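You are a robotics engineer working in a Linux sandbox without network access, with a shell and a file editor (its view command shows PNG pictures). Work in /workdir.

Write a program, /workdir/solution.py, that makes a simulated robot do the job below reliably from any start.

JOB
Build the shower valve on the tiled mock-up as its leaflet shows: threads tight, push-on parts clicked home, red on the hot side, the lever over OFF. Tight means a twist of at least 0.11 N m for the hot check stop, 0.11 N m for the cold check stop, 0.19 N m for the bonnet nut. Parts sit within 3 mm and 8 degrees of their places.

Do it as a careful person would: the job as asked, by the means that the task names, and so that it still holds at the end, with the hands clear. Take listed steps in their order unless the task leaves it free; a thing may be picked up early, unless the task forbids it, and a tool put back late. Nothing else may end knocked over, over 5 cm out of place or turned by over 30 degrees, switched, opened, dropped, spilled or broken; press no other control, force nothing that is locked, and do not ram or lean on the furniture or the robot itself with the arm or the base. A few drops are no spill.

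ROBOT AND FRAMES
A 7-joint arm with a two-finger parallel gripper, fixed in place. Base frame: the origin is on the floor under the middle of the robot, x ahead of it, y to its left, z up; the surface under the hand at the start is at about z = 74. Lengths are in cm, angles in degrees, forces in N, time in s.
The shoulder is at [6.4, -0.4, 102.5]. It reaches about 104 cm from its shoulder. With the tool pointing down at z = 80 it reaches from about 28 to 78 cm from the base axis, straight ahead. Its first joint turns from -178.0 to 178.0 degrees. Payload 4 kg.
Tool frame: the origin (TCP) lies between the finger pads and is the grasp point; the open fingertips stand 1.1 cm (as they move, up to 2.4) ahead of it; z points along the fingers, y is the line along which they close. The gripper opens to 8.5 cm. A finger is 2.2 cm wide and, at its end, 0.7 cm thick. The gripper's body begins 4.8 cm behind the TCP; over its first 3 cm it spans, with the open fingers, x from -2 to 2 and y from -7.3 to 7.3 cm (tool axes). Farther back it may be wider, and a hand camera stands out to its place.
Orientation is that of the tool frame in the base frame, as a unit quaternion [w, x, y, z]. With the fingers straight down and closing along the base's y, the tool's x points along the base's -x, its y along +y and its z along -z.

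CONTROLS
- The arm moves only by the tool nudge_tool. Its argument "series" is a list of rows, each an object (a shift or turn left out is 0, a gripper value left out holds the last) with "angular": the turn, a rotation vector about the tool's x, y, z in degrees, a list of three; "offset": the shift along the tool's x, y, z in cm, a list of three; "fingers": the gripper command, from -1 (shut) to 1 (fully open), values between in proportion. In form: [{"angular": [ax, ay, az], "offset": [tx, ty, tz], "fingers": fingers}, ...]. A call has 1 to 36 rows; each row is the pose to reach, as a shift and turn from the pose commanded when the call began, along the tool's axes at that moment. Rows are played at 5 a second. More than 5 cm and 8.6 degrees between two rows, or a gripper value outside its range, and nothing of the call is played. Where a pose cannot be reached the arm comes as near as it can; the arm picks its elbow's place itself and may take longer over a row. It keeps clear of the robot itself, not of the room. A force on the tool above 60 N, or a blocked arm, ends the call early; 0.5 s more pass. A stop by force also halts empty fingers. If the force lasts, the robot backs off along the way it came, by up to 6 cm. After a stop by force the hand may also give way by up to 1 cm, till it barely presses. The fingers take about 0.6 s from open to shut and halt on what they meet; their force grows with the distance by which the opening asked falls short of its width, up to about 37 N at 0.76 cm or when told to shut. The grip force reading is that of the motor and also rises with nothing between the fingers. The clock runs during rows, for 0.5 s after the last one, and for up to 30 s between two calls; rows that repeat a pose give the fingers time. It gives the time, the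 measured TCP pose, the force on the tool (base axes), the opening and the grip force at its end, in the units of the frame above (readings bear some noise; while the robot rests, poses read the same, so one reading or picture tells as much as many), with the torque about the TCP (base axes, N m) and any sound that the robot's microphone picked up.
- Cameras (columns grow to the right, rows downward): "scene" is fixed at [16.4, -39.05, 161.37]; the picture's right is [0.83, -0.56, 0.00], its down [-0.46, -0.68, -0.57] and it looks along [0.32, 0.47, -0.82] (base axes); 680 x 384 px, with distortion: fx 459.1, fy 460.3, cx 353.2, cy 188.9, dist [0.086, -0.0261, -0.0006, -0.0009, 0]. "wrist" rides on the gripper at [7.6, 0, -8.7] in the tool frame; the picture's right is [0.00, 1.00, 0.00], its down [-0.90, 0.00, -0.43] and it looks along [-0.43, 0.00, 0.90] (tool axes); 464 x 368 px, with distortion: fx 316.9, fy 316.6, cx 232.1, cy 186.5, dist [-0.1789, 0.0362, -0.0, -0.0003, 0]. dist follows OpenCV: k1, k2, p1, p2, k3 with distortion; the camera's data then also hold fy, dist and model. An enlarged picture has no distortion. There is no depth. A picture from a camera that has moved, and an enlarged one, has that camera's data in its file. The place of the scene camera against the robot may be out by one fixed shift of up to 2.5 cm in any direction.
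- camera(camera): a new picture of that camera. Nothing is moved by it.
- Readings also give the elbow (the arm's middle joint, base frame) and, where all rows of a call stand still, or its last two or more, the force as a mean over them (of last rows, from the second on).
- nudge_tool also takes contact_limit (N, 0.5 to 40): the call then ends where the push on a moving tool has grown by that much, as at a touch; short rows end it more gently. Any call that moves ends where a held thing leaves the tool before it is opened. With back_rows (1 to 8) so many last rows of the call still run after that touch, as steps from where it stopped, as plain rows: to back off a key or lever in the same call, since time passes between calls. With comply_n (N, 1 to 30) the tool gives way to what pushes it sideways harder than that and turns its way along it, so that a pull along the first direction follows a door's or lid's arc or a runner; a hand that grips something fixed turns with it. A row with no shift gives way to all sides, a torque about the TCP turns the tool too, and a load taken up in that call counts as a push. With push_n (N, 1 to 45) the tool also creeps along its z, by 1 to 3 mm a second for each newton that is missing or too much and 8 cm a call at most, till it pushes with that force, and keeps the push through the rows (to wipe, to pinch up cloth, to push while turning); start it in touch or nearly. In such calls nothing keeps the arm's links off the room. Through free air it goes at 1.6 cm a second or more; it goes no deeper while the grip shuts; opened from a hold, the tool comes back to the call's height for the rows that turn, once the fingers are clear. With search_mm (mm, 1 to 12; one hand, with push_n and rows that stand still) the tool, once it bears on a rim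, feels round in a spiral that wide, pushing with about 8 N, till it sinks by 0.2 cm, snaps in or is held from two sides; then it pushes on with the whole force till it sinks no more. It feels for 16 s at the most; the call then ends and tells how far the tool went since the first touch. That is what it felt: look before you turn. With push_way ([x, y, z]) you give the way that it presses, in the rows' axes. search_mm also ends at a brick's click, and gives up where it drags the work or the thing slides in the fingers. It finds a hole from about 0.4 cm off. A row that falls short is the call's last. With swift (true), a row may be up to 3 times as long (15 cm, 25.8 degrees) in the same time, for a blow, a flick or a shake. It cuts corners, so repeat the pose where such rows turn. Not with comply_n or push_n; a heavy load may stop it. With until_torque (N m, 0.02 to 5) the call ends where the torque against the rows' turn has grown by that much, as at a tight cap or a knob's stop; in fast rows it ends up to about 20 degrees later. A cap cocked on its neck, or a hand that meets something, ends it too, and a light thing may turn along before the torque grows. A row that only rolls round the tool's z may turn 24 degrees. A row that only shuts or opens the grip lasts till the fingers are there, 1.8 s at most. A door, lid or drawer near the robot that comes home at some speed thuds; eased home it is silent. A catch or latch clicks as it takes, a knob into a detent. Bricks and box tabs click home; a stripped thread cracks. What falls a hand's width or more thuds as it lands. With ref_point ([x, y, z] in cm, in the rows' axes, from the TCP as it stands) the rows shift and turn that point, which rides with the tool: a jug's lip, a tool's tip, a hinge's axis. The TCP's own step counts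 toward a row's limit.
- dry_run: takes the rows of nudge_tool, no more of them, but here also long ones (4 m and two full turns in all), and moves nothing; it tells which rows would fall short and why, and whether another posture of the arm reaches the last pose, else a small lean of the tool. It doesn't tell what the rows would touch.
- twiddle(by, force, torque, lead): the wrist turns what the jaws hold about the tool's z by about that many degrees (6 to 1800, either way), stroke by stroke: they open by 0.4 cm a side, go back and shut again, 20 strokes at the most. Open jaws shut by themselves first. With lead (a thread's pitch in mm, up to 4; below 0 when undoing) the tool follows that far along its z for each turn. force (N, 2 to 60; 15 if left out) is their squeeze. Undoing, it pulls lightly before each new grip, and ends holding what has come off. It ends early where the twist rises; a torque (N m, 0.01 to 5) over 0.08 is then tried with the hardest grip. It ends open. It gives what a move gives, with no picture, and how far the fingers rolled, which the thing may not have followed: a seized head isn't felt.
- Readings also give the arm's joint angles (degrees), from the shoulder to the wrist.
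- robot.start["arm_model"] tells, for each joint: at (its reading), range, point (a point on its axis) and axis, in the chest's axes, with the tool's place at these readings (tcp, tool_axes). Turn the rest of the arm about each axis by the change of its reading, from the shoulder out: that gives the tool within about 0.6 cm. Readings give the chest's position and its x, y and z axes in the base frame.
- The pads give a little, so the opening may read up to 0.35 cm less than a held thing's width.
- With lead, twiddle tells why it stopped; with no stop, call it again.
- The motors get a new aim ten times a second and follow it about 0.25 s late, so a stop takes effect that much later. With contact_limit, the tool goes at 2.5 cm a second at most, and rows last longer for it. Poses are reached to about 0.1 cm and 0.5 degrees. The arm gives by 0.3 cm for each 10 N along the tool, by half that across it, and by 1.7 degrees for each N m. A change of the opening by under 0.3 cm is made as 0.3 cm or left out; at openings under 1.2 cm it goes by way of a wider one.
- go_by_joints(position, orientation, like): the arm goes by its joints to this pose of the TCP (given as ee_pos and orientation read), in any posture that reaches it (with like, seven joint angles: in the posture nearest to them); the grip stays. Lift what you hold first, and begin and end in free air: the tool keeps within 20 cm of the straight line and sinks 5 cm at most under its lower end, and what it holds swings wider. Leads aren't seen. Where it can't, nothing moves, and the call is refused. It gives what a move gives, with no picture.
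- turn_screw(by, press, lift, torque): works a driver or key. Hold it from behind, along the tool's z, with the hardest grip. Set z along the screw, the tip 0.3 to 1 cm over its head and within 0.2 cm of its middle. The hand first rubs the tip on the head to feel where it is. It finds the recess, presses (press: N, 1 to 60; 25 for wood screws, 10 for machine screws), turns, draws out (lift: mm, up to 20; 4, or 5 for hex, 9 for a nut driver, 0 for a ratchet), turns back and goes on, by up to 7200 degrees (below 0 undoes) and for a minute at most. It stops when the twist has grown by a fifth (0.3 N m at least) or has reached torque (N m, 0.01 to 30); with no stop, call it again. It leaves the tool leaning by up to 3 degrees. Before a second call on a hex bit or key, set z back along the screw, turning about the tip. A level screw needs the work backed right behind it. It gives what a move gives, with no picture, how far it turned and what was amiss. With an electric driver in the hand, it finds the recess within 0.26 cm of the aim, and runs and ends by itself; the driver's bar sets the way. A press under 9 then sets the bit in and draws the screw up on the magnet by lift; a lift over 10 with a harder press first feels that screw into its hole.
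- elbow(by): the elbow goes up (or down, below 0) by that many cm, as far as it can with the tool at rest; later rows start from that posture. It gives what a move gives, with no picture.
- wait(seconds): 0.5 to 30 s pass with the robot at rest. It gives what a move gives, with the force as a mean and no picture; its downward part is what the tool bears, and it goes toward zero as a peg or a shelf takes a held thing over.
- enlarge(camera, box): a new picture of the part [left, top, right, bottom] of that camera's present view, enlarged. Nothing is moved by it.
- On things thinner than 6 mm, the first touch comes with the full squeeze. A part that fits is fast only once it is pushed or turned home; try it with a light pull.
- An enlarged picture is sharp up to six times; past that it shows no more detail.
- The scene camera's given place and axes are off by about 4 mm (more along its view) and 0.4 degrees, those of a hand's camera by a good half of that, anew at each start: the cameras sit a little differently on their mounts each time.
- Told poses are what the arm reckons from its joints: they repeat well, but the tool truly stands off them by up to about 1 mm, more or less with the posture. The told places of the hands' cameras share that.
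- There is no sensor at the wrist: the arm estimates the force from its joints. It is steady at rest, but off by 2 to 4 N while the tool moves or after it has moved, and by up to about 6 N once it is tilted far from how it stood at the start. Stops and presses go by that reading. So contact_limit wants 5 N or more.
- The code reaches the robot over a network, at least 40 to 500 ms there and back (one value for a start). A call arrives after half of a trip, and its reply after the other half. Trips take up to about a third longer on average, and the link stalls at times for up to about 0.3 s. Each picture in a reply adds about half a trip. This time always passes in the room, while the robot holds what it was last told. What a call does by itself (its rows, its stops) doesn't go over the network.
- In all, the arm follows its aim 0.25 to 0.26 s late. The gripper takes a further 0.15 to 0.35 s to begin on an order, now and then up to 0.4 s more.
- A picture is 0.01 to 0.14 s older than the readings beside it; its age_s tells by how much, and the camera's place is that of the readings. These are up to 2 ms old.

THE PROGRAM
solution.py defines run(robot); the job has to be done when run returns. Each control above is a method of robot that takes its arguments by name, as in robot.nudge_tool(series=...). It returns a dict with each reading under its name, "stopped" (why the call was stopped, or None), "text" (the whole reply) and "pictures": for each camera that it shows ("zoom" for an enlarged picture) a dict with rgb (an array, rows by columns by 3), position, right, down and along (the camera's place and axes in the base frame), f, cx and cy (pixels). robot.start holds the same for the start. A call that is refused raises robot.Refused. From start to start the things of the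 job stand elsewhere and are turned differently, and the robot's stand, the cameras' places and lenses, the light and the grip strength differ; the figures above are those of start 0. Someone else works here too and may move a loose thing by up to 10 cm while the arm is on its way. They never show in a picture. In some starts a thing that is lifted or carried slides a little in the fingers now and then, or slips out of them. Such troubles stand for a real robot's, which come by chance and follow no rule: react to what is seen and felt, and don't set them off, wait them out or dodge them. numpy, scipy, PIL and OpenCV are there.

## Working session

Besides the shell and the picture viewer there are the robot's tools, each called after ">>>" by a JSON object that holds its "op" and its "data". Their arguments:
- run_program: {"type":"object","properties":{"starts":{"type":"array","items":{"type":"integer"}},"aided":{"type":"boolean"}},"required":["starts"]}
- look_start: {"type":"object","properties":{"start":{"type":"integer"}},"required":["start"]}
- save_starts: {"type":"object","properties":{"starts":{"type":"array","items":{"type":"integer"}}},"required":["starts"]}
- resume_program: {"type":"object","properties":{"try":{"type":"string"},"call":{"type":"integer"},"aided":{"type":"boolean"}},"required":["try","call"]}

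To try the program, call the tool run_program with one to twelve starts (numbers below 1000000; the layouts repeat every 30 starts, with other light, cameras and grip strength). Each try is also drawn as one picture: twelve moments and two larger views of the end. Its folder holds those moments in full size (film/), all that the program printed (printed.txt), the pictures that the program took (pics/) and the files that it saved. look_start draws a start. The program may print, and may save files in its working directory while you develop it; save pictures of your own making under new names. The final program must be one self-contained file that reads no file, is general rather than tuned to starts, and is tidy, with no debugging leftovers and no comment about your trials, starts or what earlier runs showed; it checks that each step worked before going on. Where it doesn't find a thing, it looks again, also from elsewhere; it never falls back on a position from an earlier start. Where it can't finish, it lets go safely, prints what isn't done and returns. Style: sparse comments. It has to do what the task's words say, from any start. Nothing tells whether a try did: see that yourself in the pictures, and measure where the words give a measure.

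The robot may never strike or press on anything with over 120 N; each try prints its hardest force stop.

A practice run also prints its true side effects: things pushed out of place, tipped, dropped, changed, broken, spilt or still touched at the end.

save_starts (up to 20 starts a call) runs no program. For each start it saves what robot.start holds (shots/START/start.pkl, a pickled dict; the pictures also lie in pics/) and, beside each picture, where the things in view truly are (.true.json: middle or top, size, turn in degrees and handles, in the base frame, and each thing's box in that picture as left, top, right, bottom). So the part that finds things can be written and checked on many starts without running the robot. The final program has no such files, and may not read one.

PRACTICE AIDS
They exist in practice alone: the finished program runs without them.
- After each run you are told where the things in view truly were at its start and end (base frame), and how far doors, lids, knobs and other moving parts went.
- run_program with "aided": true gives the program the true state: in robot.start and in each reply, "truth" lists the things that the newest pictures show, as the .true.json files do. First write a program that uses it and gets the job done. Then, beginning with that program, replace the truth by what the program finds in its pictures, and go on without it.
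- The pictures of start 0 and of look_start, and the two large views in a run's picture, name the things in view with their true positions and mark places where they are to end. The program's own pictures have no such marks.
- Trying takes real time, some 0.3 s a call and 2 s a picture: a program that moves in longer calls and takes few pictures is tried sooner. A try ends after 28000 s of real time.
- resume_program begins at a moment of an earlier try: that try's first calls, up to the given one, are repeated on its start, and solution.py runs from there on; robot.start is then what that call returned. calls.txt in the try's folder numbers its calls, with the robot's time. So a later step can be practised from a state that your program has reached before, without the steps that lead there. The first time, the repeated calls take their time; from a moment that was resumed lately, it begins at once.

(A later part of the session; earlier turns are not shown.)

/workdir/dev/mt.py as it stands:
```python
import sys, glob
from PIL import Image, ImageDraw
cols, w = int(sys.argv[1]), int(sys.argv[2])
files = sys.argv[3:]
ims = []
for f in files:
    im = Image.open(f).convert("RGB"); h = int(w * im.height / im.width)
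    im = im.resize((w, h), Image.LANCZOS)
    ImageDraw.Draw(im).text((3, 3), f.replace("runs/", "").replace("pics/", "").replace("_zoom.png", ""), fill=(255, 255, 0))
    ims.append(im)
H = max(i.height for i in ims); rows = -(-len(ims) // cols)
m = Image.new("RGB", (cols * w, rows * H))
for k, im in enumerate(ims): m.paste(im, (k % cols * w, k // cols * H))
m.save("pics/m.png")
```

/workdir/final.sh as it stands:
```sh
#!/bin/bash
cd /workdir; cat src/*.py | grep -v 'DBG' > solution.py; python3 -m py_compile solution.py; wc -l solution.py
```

View /workdir/runs/032_start3/film.png

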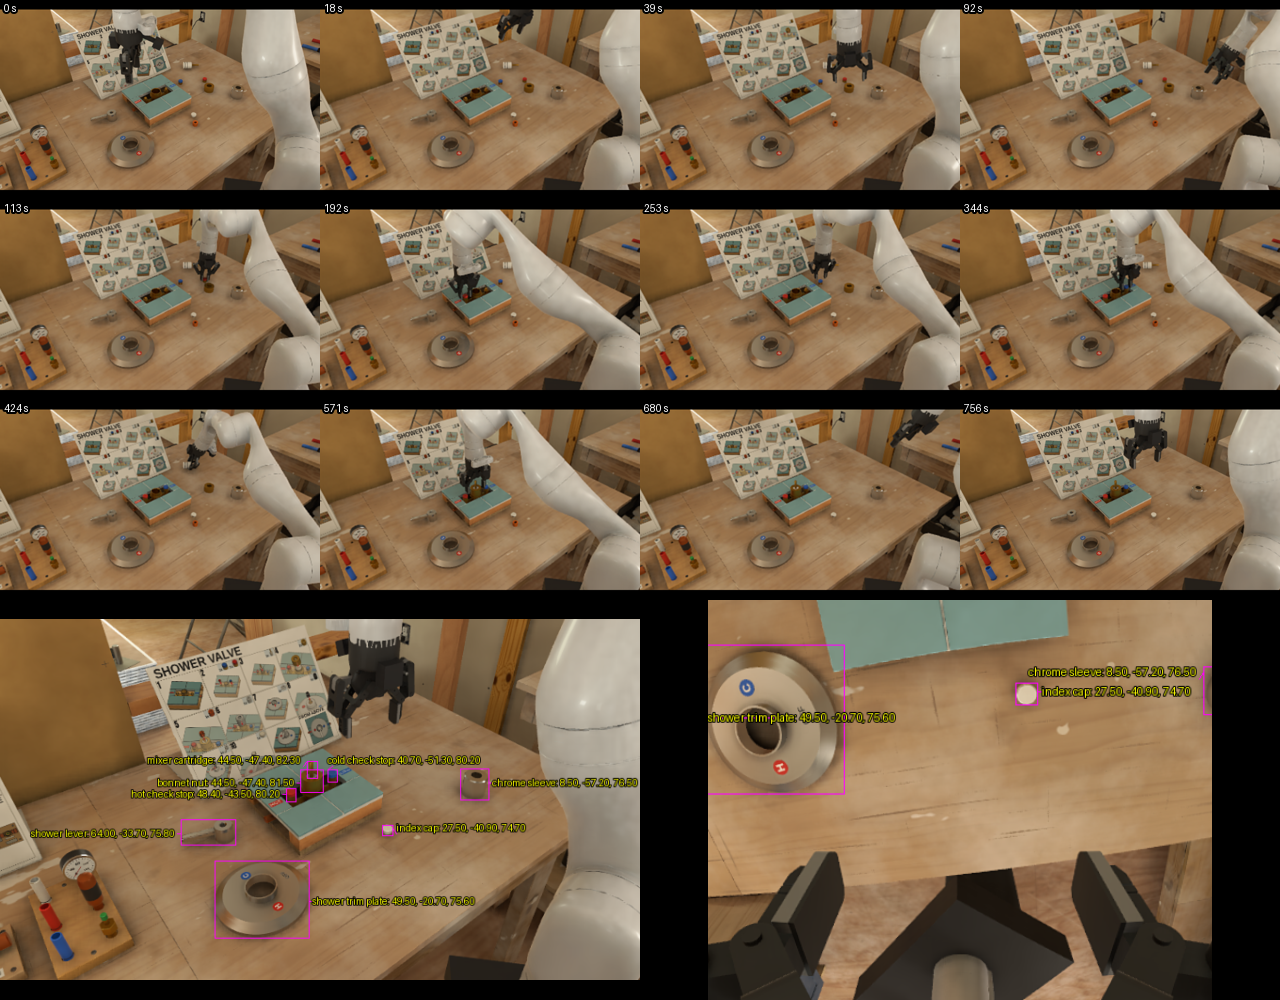

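```bash
cd /workdir; ./final.sh; diff dev/final_v1.py solution.py; grep -c "DBG\|pickle\|truth" solution.py; cp solution.py dev/final_v2.py
```

```text
1763 solution.py
1093c1093
<                 and part.axis[2] > 0.99 and self.twist(part) < 4)
---
>                 and part.axis[2] > 0.99 and self.twist(part) < 3)
1547c1547
<         still = match([view], part, frame * [[0.3], [0.1], [0.08]], [jaws * 3] + spin)
---
>         still = match([view], part, frame * [[0.3], [0.1], [0.08]], [jaws * 3])
1689c1689
<             if seen.score > GOOD and site.twist(seen) > 4.5:
---
>             if seen.score > GOOD and site.twist(seen) > 3.5:
0
```

>>> {"op": "run_program", "data": {"starts": [120,121,122,123,124,125,126,127,128,131], "aided": false}}

```text
start 120: the program ran to its end; ended at 1060 s after 414 calls; force stops 0; side effects: none; picture: runs/033_start120/film.png
truly, at the start (base frame, cm): scald limit ring middle [65.2, -5.6, 74.8], turned 154.0 degrees; chrome sleeve middle [36.8, -20.5, 76.5], turned 81.0 degrees; shower trim plate middle [42.2, 24.6, 75.6], turned 90.0 degrees; hot check stop middle [35.2, -13.2, 75.0], turned 112.0 degrees; cold check stop middle [44.5, 4.2, 75.0], turned -56.0 degrees; mixer cartridge middle [64.1, -17.9, 75.7], turned -116.0 degrees; bonnet nut middle [56.7, -8.6, 75.3], turned 31.0 degrees; handle spline middle [59.8, -26.2, 74.9], turned 137.0 degrees; shower lever middle [71.3, 30.3, 75.8], turned 8.0 degrees; index cap middle [78.6, -19.4, 74.7], turned 144.0 degrees
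truly, at the end (base frame, cm): chrome sleeve middle [60.0, 8.0, 82.1], turned 156.0 degrees; shower trim plate middle [60.1, 8.0, 81.4], turned -90.0 degrees; shower lever middle [56.8, 8.1, 86.6], turned -91.0 degrees; index cap middle [60.0, 8.0, 88.6], turned 169.0 degrees
The valve is built.

start 121: the program ran to its end; ended at 1031 s after 435 calls; force stops 0; side effects: none; picture: runs/033_start121/film.png
truly, at the start (base frame, cm): scald limit ring middle [50.9, -40.6, 74.8], turned 62.0 degrees; chrome sleeve middle [83.9, -28.4, 76.5], turned -55.0 degrees; shower trim plate middle [49.9, 23.8, 75.6], turned -60.0 degrees; hot check stop middle [58.2, -22.0, 75.0], turned -113.0 degrees; cold check stop middle [42.8, -39.7, 75.0], turned 79.0 degrees; mixer cartridge middle [64.7, -31.9, 75.7], turned -125.0 degrees; bonnet nut middle [62.2, -44.2, 75.3], turned 40.0 degrees; handle spline middle [51.0, -24.6, 74.9], turned 107.0 degrees; shower lever middle [76.9, 28.9, 75.8], turned -133.0 degrees; index cap middle [36.2, -11.0, 74.7], turned 112.0 degrees; air fill nipple middle [52.0, 44.2, 77.4], turned -90.0 degrees; hammer arrestor middle [59.0, 44.2, 78.9], turned -90.0 degrees
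truly, at the end (base frame, cm): chrome sleeve middle [60.0, -2.0, 82.1], turned -145.0 degrees; shower trim plate middle [60.0, -2.0, 81.4], turned -90.0 degrees; shower lever middle [56.8, -2.0, 86.6], turned -89.0 degrees; index cap middle [60.0, -2.0, 88.6], turned 131.0 degrees
bonnet nut: the part slipped out of the fingers
The valve is built.

start 122: the program ran to its end; ended at 1041 s after 439 calls; force stops 0; side effects: none; picture: runs/033_start122/film.png
truly, at the start (base frame, cm): scald limit ring middle [73.9, -13.9, 74.8], turned -155.0 degrees; chrome sleeve middle [69.7, -23.6, 76.5], turned 113.0 degrees; shower trim plate middle [51.1, 21.9, 75.6], turned -173.0 degrees; hot check stop middle [44.8, -20.9, 75.0], turned 120.0 degrees; cold check stop middle [68.3, -11.1, 75.0], turned 155.0 degrees; mixer cartridge middle [57.8, -21.1, 75.7], turned 157.0 degrees; bonnet nut middle [47.3, 2.1, 75.3], turned -106.0 degrees; handle spline middle [53.4, -10.3, 74.9], turned -148.0 degrees; shower lever middle [82.8, 32.8, 75.8], turned -155.0 degrees; index cap middle [79.1, -36.2, 74.7], turned 137.0 degrees
truly, at the end (base frame, cm): chrome sleeve middle [65.0, 3.0, 82.1], turned 178.0 degrees; shower trim plate middle [65.1, 3.0, 81.4], turned -90.0 degrees; shower lever middle [61.8, 3.0, 86.6], turned -91.0 degrees; index cap middle [65.0, 3.0, 88.6], turned -162.0 degrees
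trim plate: the part slipped out of the fingers
The valve is built.

start 123: the program ran to its end; ended at 1086 s after 438 calls; force stops 0; side effects: none; picture: runs/033_start123/film.png
truly, at the start (base frame, cm): scald limit ring middle [26.7, -35.9, 74.8], turned 121.0 degrees; chrome sleeve middle [8.5, -57.2, 76.5], turned 59.0 degrees; shower trim plate middle [49.5, -20.7, 75.6], turned -39.0 degrees; hot check stop middle [23.2, -67.5, 75.0], turned 13.0 degrees; cold check stop middle [35.1, -64.2, 75.0], turned 131.0 degrees; mixer cartridge middle [30.8, -79.8, 75.7], turned -171.0 degrees; bonnet nut middle [21.1, -60.4, 75.3], turned -91.0 degrees; shower lever middle [64.0, -33.7, 75.8], turned 120.0 degrees; index cap middle [27.6, -40.9, 74.7], turned -145.0 degrees
truly, at the end (base frame, cm): chrome sleeve middle [44.5, -47.3, 82.1], turned 59.0 degrees; shower trim plate middle [44.6, -47.4, 81.4], turned -135.0 degrees; shower lever middle [42.2, -45.1, 86.6], turned -134.0 degrees; index cap middle [44.6, -47.3, 88.7], turned -130.0 degrees
scald limit ring: it is not where it was
The valve is built.

start 124: the program ran to its end; ended at 1147 s after 381 calls; force stops 0; side effects: none; picture: runs/033_start124/film.png
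truly, at the start (base frame, cm): scald limit ring middle [71.4, -8.3, 74.8], turned 132.0 degrees; chrome sleeve middle [54.2, -20.7, 76.5], turned -128.0 degrees; shower trim plate middle [57.0, 27.5, 75.6], turned 43.0 degrees; hot check stop middle [46.7, -17.8, 75.0], turned 144.0 degrees; cold check stop middle [65.5, -13.4, 75.0], turned 12.0 degrees; mixer cartridge middle [52.9, -10.9, 75.7], turned -175.0 degrees; bonnet nut middle [63.1, -27.6, 75.3], turned 147.0 degrees; handle spline middle [46.6, -3.4, 74.9], turned 174.0 degrees; shower lever middle [77.5, 25.6, 75.8], turned -134.0 degrees; index cap middle [46.1, -22.8, 74.7], turned 85.0 degrees
truly, at the end (base frame, cm): chrome sleeve middle [59.9, 8.0, 82.1], turned -84.0 degrees; shower trim plate middle [67.2, 11.0, 82.5], turned -171.0 degrees; hot check stop middle [60.0, 13.5, 80.2], turned -105.0 degrees; cold check stop middle [60.0, 2.5, 80.2], turned 43.0 degrees; mixer cartridge middle [60.0, 8.0, 82.3], turned -81.0 degrees; handle spline middle [46.6, -3.4, 74.9], turned 174.0 degrees; shower lever middle [77.5, 25.6, 75.8], turned -134.0 degrees; index cap middle [46.1, -22.8, 74.7], turned 85.0 degrees
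cold check stop: the part slipped out of the fingers
cold check stop: it is not where it was
trim plate: the part slipped out of the fingers
Stopped: the trim plate was not found. Not done: trim plate, handle spline, lever, index cap.

start 125: the program ran to its end; ended at 1013 s after 428 calls; force stops 0; side effects: none; picture: runs/033_start125/film.png
truly, at the start (base frame, cm): scald limit ring middle [52.1, -20.7, 74.8], turned -89.0 degrees; chrome sleeve middle [45.4, -11.4, 76.5], turned -36.0 degrees; shower trim plate middle [46.3, 18.8, 75.6], turned 108.0 degrees; hot check stop middle [60.2, -20.6, 75.0], turned -118.0 degrees; cold check stop middle [56.2, -38.7, 75.0], turned -16.0 degrees; mixer cartridge middle [82.1, -19.7, 75.7], turned -105.0 degrees; bonnet nut middle [71.1, -19.0, 75.3], turned -153.0 degrees; handle spline middle [83.6, -31.9, 74.9], turned -146.0 degrees; shower lever middle [72.3, 19.5, 75.8], turned -166.0 degrees; index cap middle [53.1, -33.3, 74.7], turned -99.0 degrees
truly, at the end (base frame, cm): chrome sleeve middle [65.0, 2.9, 82.1], turned 30.0 degrees; shower trim plate middle [65.1, 2.9, 81.4], turned -90.0 degrees; shower lever middle [61.8, 3.0, 86.6], turned -90.0 degrees; index cap middle [65.0, 3.0, 88.6], turned -59.0 degrees
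The valve is built.

start 126: the program ran to its end; ended at 2300 s after 868 calls; force stops 0; side effects: none; picture: runs/033_start126/film.png
truly, at the start (base frame, cm): scald limit ring middle [15.8, -52.0, 74.8], turned -86.0 degrees; chrome sleeve middle [39.7, -61.8, 76.5], turned 113.0 degrees; shower trim plate middle [58.4, -17.0, 75.6], turned 70.0 degrees; hot check stop middle [23.9, -67.9, 75.0], turned 166.0 degrees; cold check stop middle [30.0, -51.7, 75.0], turned 44.0 degrees; mixer cartridge middle [30.1, -29.0, 75.7], turned -27.0 degrees; bonnet nut middle [16.7, -43.4, 75.3], turned 53.0 degrees; handle spline middle [21.8, -37.5, 74.9], turned -177.0 degrees; shower lever middle [82.2, -19.1, 75.8], turned 79.0 degrees; index cap middle [32.0, -47.6, 74.7], turned -92.0 degrees
truly, at the end (base frame, cm): chrome sleeve middle [51.7, -40.4, 82.1], turned -166.0 degrees; shower trim plate middle [51.7, -40.4, 81.4], turned -135.0 degrees; shower lever middle [49.4, -38.0, 86.6], turned -136.0 degrees; index cap middle [42.4, -48.2, 74.7], turned 123.0 degrees
scald limit ring: it is not where it was
chrome sleeve: the part slipped out of the fingers
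trim plate: the part slipped out of the fingers
index cap: the part slipped out of the fingers
index cap: it is not where it was
index cap: the jaws closed to 0.0 cm
index cap: the hand cannot take it where it lies
Stopped: the index cap was not found. Not done: index cap.

start 127: the program ran to its end; ended at 1130 s after 402 calls; force stops 0; side effects: none; picture: runs/033_start127/film.png
truly, at the start (base frame, cm): scald limit ring middle [34.4, -24.9, 74.8], turned 60.0 degrees; chrome sleeve middle [45.9, -6.8, 76.5], turned 54.0 degrees; shower trim plate middle [43.4, 26.3, 75.6], turned -109.0 degrees; hot check stop middle [72.3, -24.6, 75.0], turned -121.0 degrees; cold check stop middle [73.0, -18.0, 75.0], turned 165.0 degrees; mixer cartridge middle [61.1, -24.1, 75.7], turned 26.0 degrees; bonnet nut middle [47.9, -36.2, 75.3], turned -100.0 degrees; handle spline middle [51.4, -30.3, 74.9], turned 111.0 degrees; shower lever middle [67.6, 20.7, 75.8], turned 18.0 degrees; index cap middle [57.2, -16.8, 74.7], turned 180.0 degrees; shower valve leaflet middle [88.9, -2.0, 87.3], turned -90.0 degrees
truly, at the end (base frame, cm): chrome sleeve middle [60.0, -2.0, 82.1], turned 10.0 degrees; shower trim plate middle [60.1, -2.0, 81.4], turned -90.0 degrees; shower lever middle [56.8, -2.0, 86.6], turned -90.0 degrees; index cap middle [60.0, -2.0, 88.6], turned 110.0 degrees
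The valve is built.

start 128: the program ran to its end; ended at 1377 s after 496 calls; force stops 0; side effects: none; picture: runs/033_start128/film.png
truly, at the start (base frame, cm): scald limit ring middle [21.1, -59.7, 74.8], turned -95.0 degrees; chrome sleeve middle [34.0, -44.7, 76.5], turned -10.0 degrees; shower trim plate middle [62.0, -10.7, 75.6], turned -100.0 degrees; hot check stop middle [35.9, -71.9, 75.0], turned -34.0 degrees; cold check stop middle [28.4, -60.7, 75.0], turned -88.0 degrees; mixer cartridge middle [40.2, -54.1, 75.7], turned 45.0 degrees; bonnet nut middle [23.8, -39.9, 75.3], turned -9.0 degrees; handle spline middle [52.7, -55.5, 74.9], turned 116.0 degrees; shower lever middle [72.9, -30.0, 75.8], turned -70.0 degrees; index cap middle [35.5, -63.2, 74.7], turned -167.0 degrees
truly, at the end (base frame, cm): chrome sleeve middle [55.2, -36.8, 82.1], turned -5.0 degrees; shower trim plate middle [55.2, -36.8, 81.4], turned -135.0 degrees; shower lever middle [52.9, -34.5, 86.6], turned -135.0 degrees; index cap middle [55.2, -36.8, 88.6], turned -134.0 degrees
lever: the part slipped out of the fingers
index cap: it is not where it was
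The valve is built.

start 131: the program ran to its end; ended at 1089 s after 427 calls; force stops 0; side effects: none; picture: runs/033_start131/film.png
truly, at the start (base frame, cm): scald limit ring middle [55.6, -31.1, 74.8], turned 58.0 degrees; chrome sleeve middle [73.5, -46.4, 76.5], turned 46.0 degrees; shower trim plate middle [46.1, 17.7, 75.6], turned -177.0 degrees; hot check stop middle [56.9, -51.2, 75.0], turned 3.0 degrees; cold check stop middle [41.7, -16.9, 75.0], turned -151.0 degrees; mixer cartridge middle [74.9, -3.4, 75.7], turned 75.0 degrees; bonnet nut middle [49.3, -33.4, 75.3], turned -174.0 degrees; handle spline middle [67.3, -29.3, 74.9], turned 97.0 degrees; shower lever middle [87.0, 20.9, 75.8], turned 100.0 degrees; index cap middle [55.2, -23.3, 74.7], turned -18.0 degrees
truly, at the end (base frame, cm): chrome sleeve middle [60.0, -7.0, 82.1], turned 122.0 degrees; shower trim plate middle [60.1, -7.0, 81.4], turned -88.0 degrees; shower lever middle [56.8, -7.0, 86.6], turned -90.0 degrees; index cap middle [60.0, -7.0, 88.6], turned 32.0 degrees
The valve is built.
```

View /workdir/runs/033_start124/film.png

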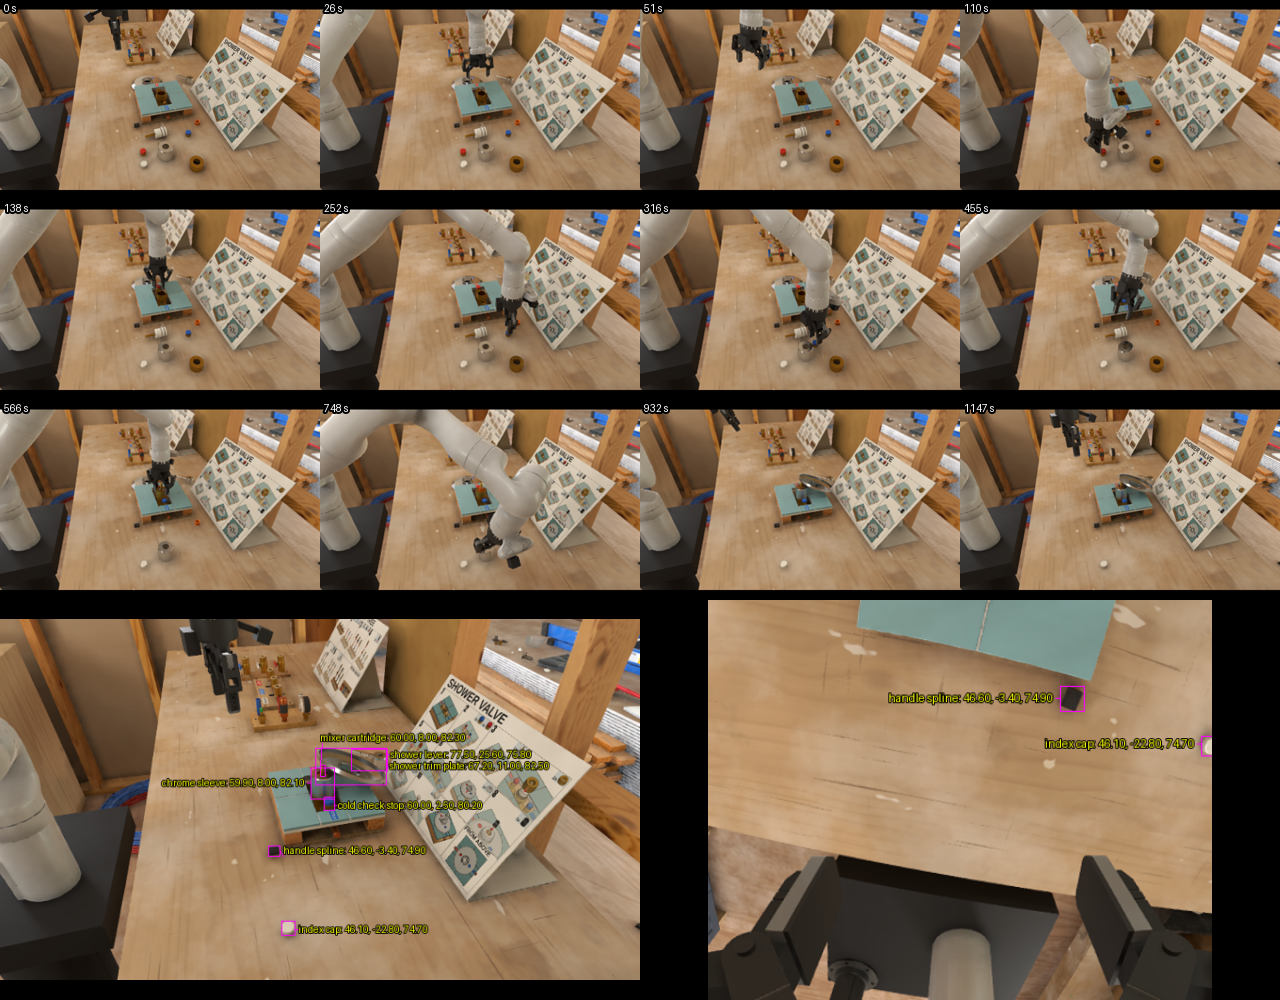

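View /workdir/runs/033_start126/film.png

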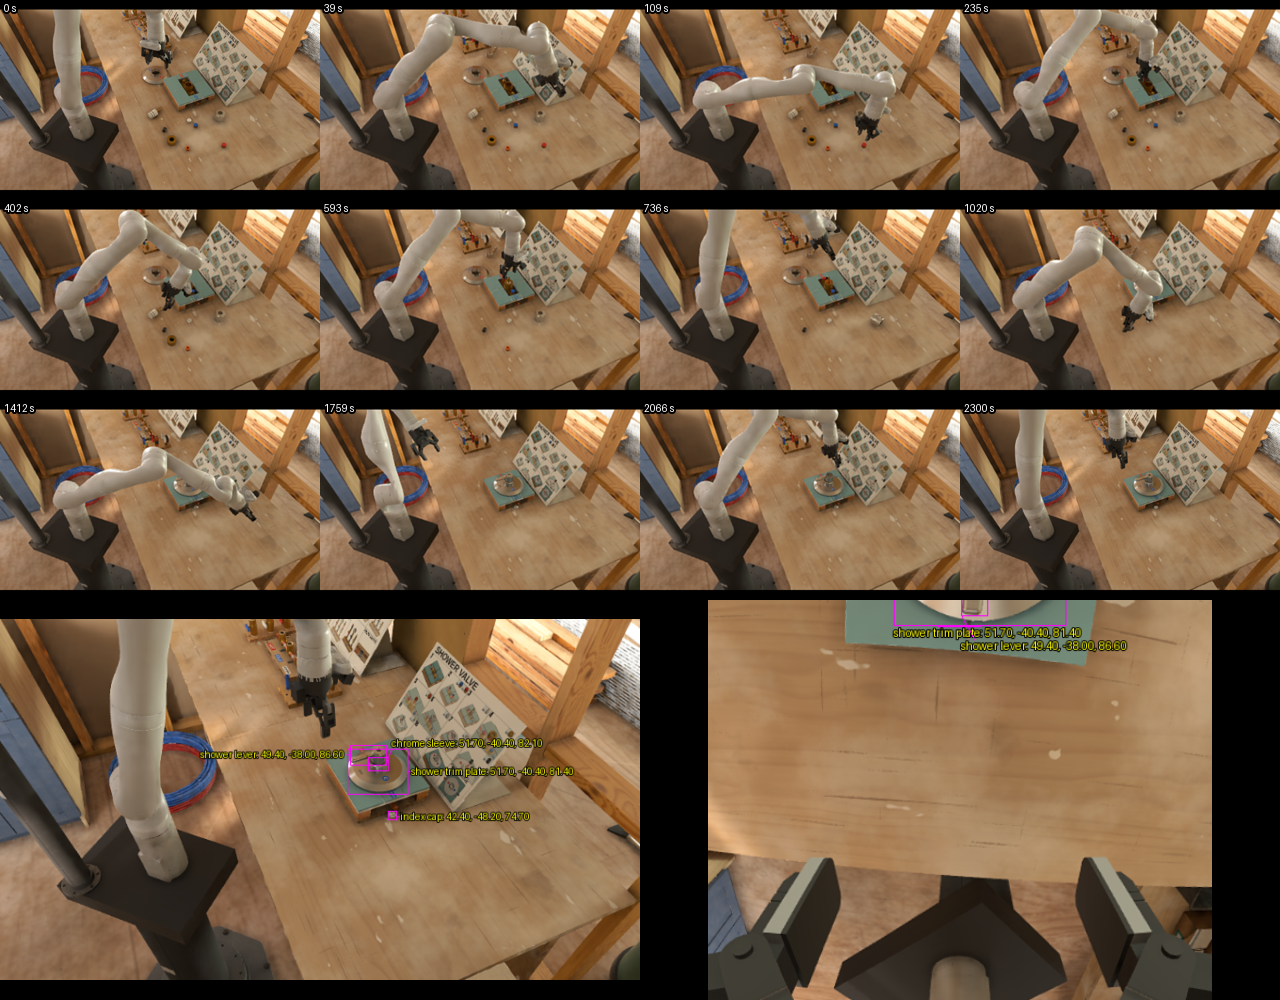

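```bash
cd /workdir; ls runs/033_start124/pics/*.png | tail -42 | xargs -n1 basename | tr '\n' ' '; echo; sed -n '300,330p' runs/033_start124/calls.txt | tr '\n' ';'; echo;  ls runs/033_start126/pics/*.png | tail -150 | xargs -n1 basename | sed 's/.png//' | tr '\n' ' '; cat dev/dbg.py | head -30; ls dev
```

```text
183_zoom.png 189_zoom.png 203_zoom.png 228_zoom.png 232_zoom.png 235_zoom.png 242_zoom.png 264_zoom.png 267_zoom.png 270_zoom.png 279_zoom.png 300_zoom.png 302_zoom.png 306_zoom.png 314_zoom.png 333_zoom.png 335_zoom.png 339_zoom.png 349_zoom.png 364_wrist.png 367_wrist.png 370_wrist.png 373_wrist.png 377_wrist.png 380_wrist.png 383_wrist.png 384_zoom.png 385_zoom.png 387_wrist.png 390_wrist.png 392_wrist.png 394_wrist.png 396_wrist.png 397_zoom.png 400_zoom.png 402_wrist.png 403_zoom.png 406_zoom.png 412_wrist.png 417_wrist.png 420_wrist.png 423_wrist.png 
300 809.0 s nudge_tool;301 812.0 s nudge_tool;302 812.2 s enlarge;303 814.8 s nudge_tool;304 815.9 s nudge_tool;305 817.4 s nudge_tool;306 818.5 s nudge_tool;307 819.5 s nudge_tool;308 821.5 s nudge_tool;309 823.2 s nudge_tool;310 826.2 s nudge_tool;311 829.0 s nudge_tool;312 829.2 s enlarge;313 832.8 s nudge_tool;314 833.9 s nudge_tool;315 835.0 s nudge_tool;316 837.1 s nudge_tool;317 838.6 s nudge_tool;318 840.1 s nudge_tool;319 857.3 s nudge_tool;320 858.4 s nudge_tool;321 859.3 s nudge_tool;322 860.8 s nudge_tool;323 862.3 s nudge_tool;324 863.8 s nudge_tool;325 866.0 s nudge_tool;326 866.2 s camera;327 882.2 s nudge_tool;328 882.4 s camera;329 900.3 s nudge_tool;330 902.2 s elbow;
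680_zoom 681_zoom 684_zoom 687_zoom 689_zoom 691_wrist 692_zoom 693_zoom 694_zoom 695_zoom 697_wrist 698_zoom 700_zoom 701_zoom 702_zoom 704_wrist 705_zoom 706_zoom 708_wrist 709_zoom 710_zoom 711_zoom 712_zoom 714_zoom 719_zoom 722_zoom 725_wrist 726_zoom 727_zoom 728_zoom 729_zoom 731_wrist 732_zoom 735_wrist 736_zoom 738_zoom 739_zoom 741_wrist 742_zoom 743_zoom 744_zoom 745_zoom 747_wrist 748_zoom 749_zoom 750_zoom 751_zoom 753_zoom 756_zoom 761_zoom 763_zoom 766_wrist 767_zoom 769_zoom 770_zoom 771_zoom 774_zoom 777_zoom 779_zoom 781_zoom 783_wrist 784_zoom 785_zoom 786_zoom 787_zoom 789_zoom 791_zoom 793_wrist 794_zoom 795_zoom 796_zoom 797_zoom 801_wrist 802_zoom 803_zoom 804_zoom 805_zoom 809_zoom 813_zoom 815_wrist 816_zoom 817_zoom 818_zoom 819_zoom 822_zoom 824_zoom 827_wrist 828_zoom 829_zoom 830_zoom 831_zoom 833_zoom 835_zoom 838_zoom 840_zoom 842_wrist 843_zoom 844_zoom 845_zoom 846_zoom 849_wrist 850_zoom 851_zoom 852_zoom 853_zoom 856_zoom 859_zoom 861_wrist 862_zoom 863_zoom 864_zoom 865_zoom 867_zoom 869_zoom 871_wrist 872_zoom 874_zoom 875_zoom 876_zoom 878_wrist 879_zoom 880_zoom 882_wrist 883_zoom 884_zoom 885_zoom 886_zoom 888_zoom 890_zoom 893_zoom 896_wrist 897_zoom 898_zoom 899_zoom 900_zoom 903_wrist 904_zoom 905_zoom 908_wrist 909_zoom 911_wrist 912_zoom 913_zoom 914_zoom 915_zoom 917_wrist 918_zoom 919_zoom 920_zoom 921_zoom 

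import pickle, time
LOG = {"views": [], "calls": []}
def trace(*a):
    with open('trace.txt', 'a') as f: print(*a, file=f)
def log_call(arm, name, arguments):
    r = arm.reply
    ex = [l[:260] for l in r['text'].split('\n') if not l.startswith(('time_s','ee_pos','orientation','contact_force','torque','gripper_w','grip_force','joint','elbow','chest','mean force'))]
    a = {k: v for k, v in arguments.items() if k not in ('series', 'position', 'orientation', 'like', 'push_way')}
    trace(' ', r['time_s'], name[:5], len(arguments.get('series', [])), a or '', r['ee_pos'], np.round(hand_angles(arm.measured()[1]), 1).tolist(), 'F', r['contact_force'], 'w', r['gripper_width'], 'j', np.round(r['joint angles']).astype(int).tolist(), ex or '')
TAG = [None]
LAST = {}
def log_view(arm, view, picture):
    held = arm.load and (arm.load.kind.name, arm.load.p, arm.load.R)
    rec = dict(picture={k: v for k, v in picture.items() if k != 'rgb'}, png=cv2.imencode('.png', picture['rgb'])[1], reading=view.reading, opening=view.opening, shift=arm.shift, error=arm.error, tag=TAG[0], truth=LAST.get('truth'), t=arm.reply['time_s'], held=held, tile=view.site and view.site.tile, built=view.site and {k.name: (b.p, b.R) for k, b in view.site.built.items()}, loose=view.site and {k.name: (b.p, b.R) for k, b in view.site.loose.items()})
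    with open('views.pkl', 'ab') as f: pickle.dump(rec, f)
    LOG['views'].append(0)
    trace('  view', len(LOG['views']) - 1, TAG[0])
def true_of(kind):
    for t in LAST.get('all', {}).values():
        if t['name'].endswith(kind.name): return t
def log_part(what, kind, part, found=()):
    t = true_of(kind); s = ''
    if part:
        with open('fits.pkl', 'ab') as f: pickle.dump((len(LOG['views']) - 1, what, kind.name, part.p, part.R, part.score), f)
        s = f"{part.score:.2f}/{part.evidence:.1f} at {part.middle.round(2)} tip {math.degrees(math.acos(np.clip(part.axis[2], -1, 1))):.0f} yaw {bearing(part.R[:, 0] if kind.keyed else part.axis):.0f}"
        s += ' others ' + str(sorted({(round(f.evidence), round(f.score, 2), round(float(f.axis[2])), round(bearing(f.axis) / 30) * 30 * (abs(f.axis[2]) < .5).item()) for f in found}, reverse=True)[1:5]).replace(' ', '') if found else ''
    trace('*', what, kind.name, s, '| true', t and (t['centre'], t['yaw'], t['tilt']))
def log_held(held, view, *fits):
c1.py
c2.py
c3.py
data.py
dbg.py
drop.py
e1.py
e2.py
e3.py
e4.py
e5.py
e6.py
e7.py
ed.py
f2.py
final_v1.py
final_v2.py
fitdims.py
flip.py
g1.py
g2.py
g3.py
g4.py
g5.py
g6.py
g7.py
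g8.py
g9.py
h1.py
h2.py
h3.py
h4.py
h5.py
h6.py
h7.py
hid.py
k1.py
lib0.py
mt.py
off.py
old.py
p1.py
p2.py
p3.py
p4.py
p5.py
q1.py
q2.py
q3.py
q4.py
r1.py
r2.py
show.sh
slide.py
spin.py
sv.py
t1.py
t2.py
t3.py
t4.py
tr.py
twist.py
v1.py
v10.py
v11.py
v12.py
v2.py
v3.py
v4.py
v5.py
v6.py
v7.py
v8.py
v9.py
x_held0.pkl
x_held1.pkl
x_told.pkl
x_tool.pkl
```

```bash
cd /workdir; P=runs/033_start124/pics; python3 dev/mt.py 5 380 $P/349_zoom.png $P/364_wrist.png $P/367_wrist.png $P/370_wrist.png $P/373_wrist.png $P/377_wrist.png $P/380_wrist.png $P/383_wrist.png $P/384_zoom.png $P/385_zoom.png $P/387_wrist.png $P/392_wrist.png $P/396_wrist.png $P/397_zoom.png $P/400_zoom.png $P/402_wrist.png $P/403_zoom.png $P/406_zoom.png $P/420_wrist.png $P/423_wrist.png; ls runs/033_start126/pics/*.png | xargs -n1 basename | sed 's/.png//' | awk -F_ '$1>520 && $1<681' | tr '\n' ' '
```

```text
530_wrist 531_zoom 532_zoom 533_zoom 534_zoom 537_zoom 542_zoom 546_zoom 551_zoom 555_zoom 559_zoom 572_zoom 574_zoom 577_wrist 578_zoom 579_zoom 580_zoom 581_zoom 584_zoom 587_zoom 590_zoom 593_zoom 596_zoom 598_zoom 601_zoom 604_wrist 605_zoom 606_zoom 607_zoom 608_zoom 611_zoom 614_zoom 618_zoom 621_wrist 622_zoom 623_zoom 624_zoom 625_zoom 628_wrist 629_zoom 630_zoom 631_zoom 632_zoom 636_zoom 638_zoom 642_wrist 643_zoom 644_zoom 645_zoom 646_zoom 649_zoom 651_zoom 654_wrist 655_zoom 656_zoom 657_zoom 658_zoom 660_zoom 662_zoom 664_zoom 666_zoom 670_wrist 671_zoom 672_zoom 673_zoom 674_zoom 677_wrist 678_zoom 679_zoom 680_zoom 
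```

View /workdir/pics/m.png

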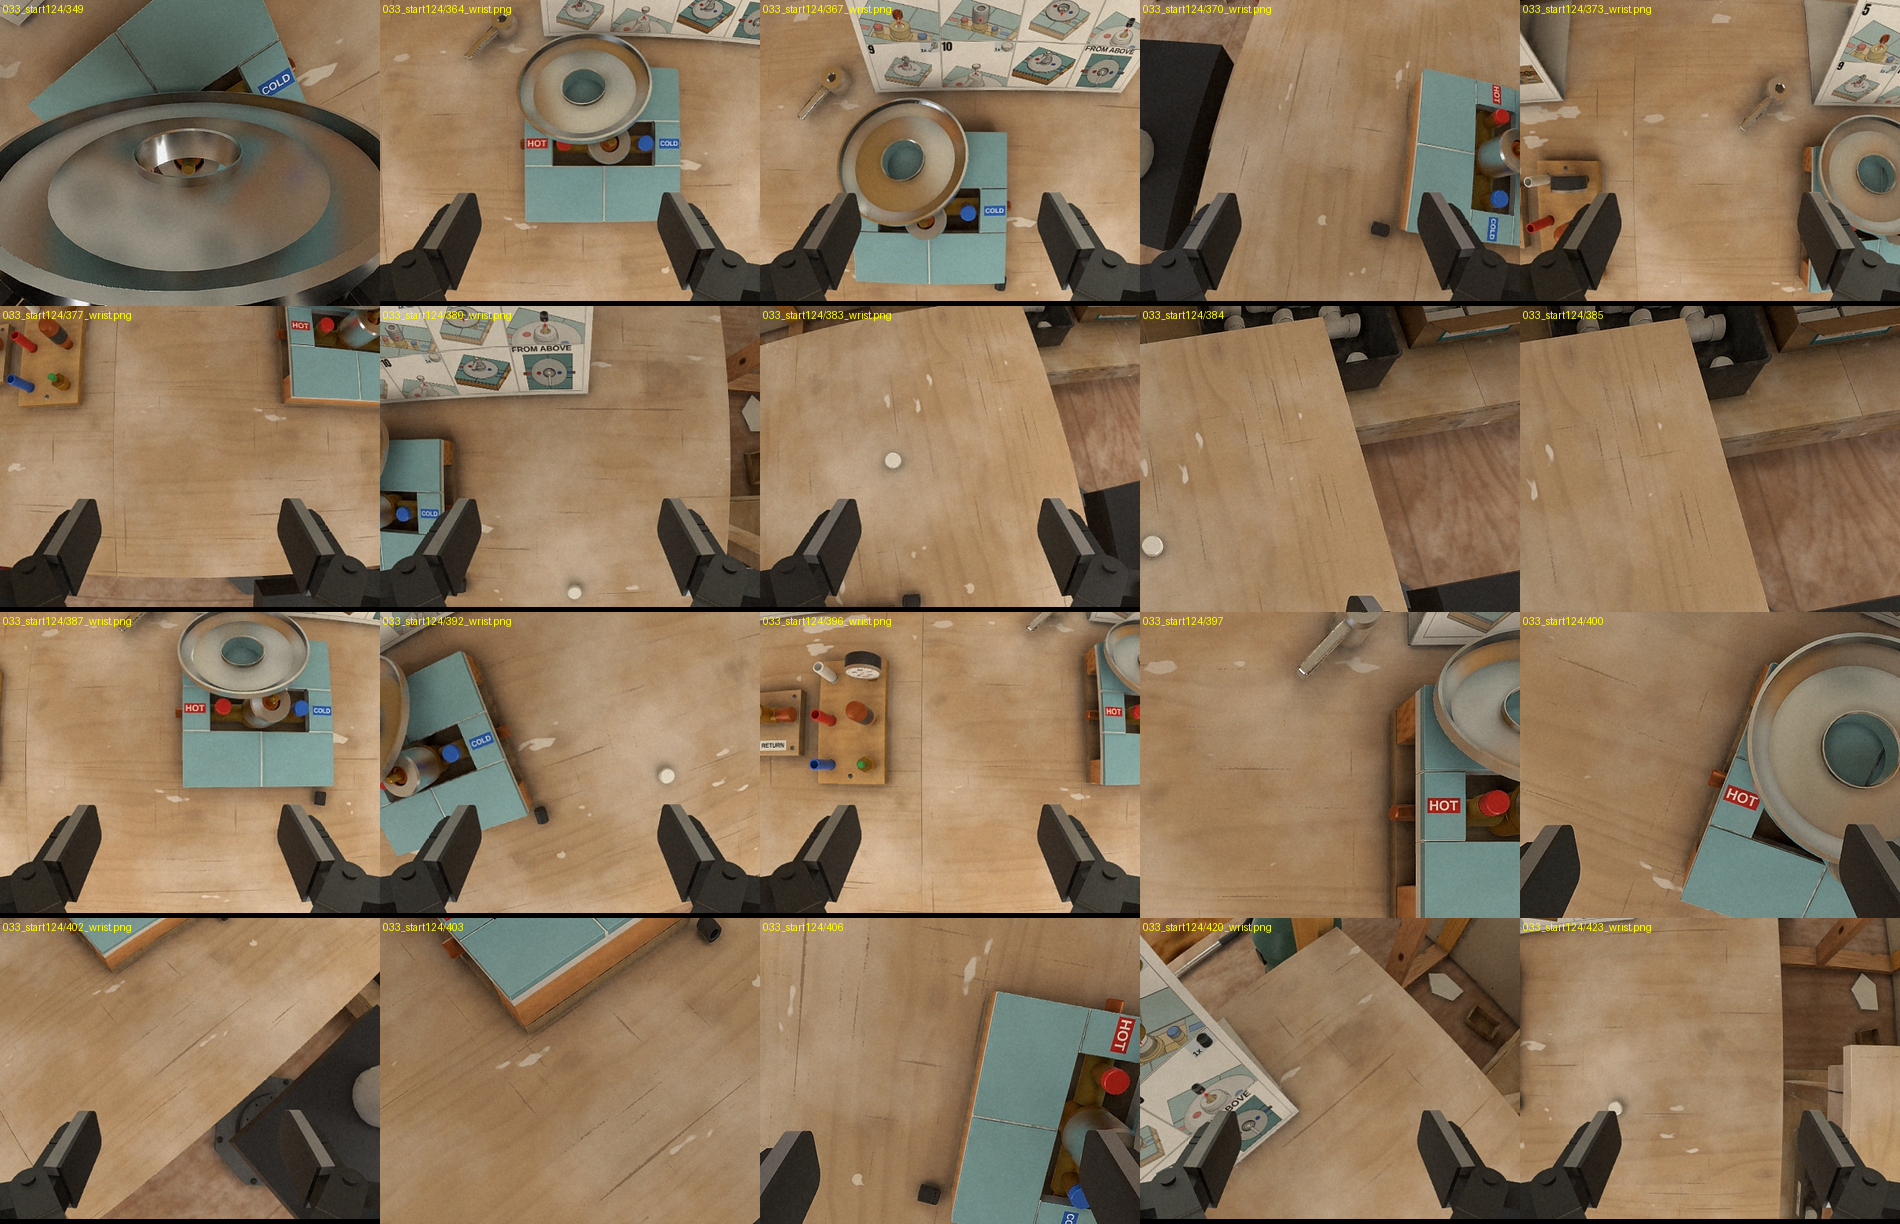

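```bash
cd /workdir; P=runs/033_start124/pics; Q=runs/033_start126/pics; python3 dev/mt.py 5 380 $P/333_zoom.png $P/335_zoom.png $P/339_zoom.png $P/349_zoom.png $P/364_wrist.png $Q/530_wrist.png $Q/531_zoom.png $Q/537_zoom.png $Q/542_zoom.png $Q/546_zoom.png $Q/551_zoom.png $Q/555_zoom.png $Q/559_zoom.png $Q/572_zoom.png $Q/574_zoom.png; for f in 339 349; do cat $P/${f}_zoom.json; echo; done; sed -n '292,300p' runs/033_start124/calls.txt | tr '\n' ';'
```

```text
{"position": [55.84, 34.88, 88.82], "right": [0.984, 0.178, -0.0012], "down": [0.1613, -0.8886, 0.4296], "along": [0.0754, -0.4229, -0.9031], "f": 263.1, "cx": 231.7, "cy": 189.5, "age_s": 0.029}
{"position": [66.5, 3.58, 100.3], "right": [-0.5444, -0.8387, -0.0036], "down": [-0.7592, 0.491, 0.4272], "along": [-0.3565, 0.2353, -0.9042], "f": 263.1, "cx": 231.7, "cy": 189.5, "age_s": 0.053}
292 792.8 s nudge_tool;293 793.9 s nudge_tool;294 795.4 s nudge_tool;295 797.9 s nudge_tool;296 798.1 s enlarge;297 802.7 s nudge_tool;298 802.9 s enlarge;299 806.0 s nudge_tool;300 809.0 s nudge_tool;
```

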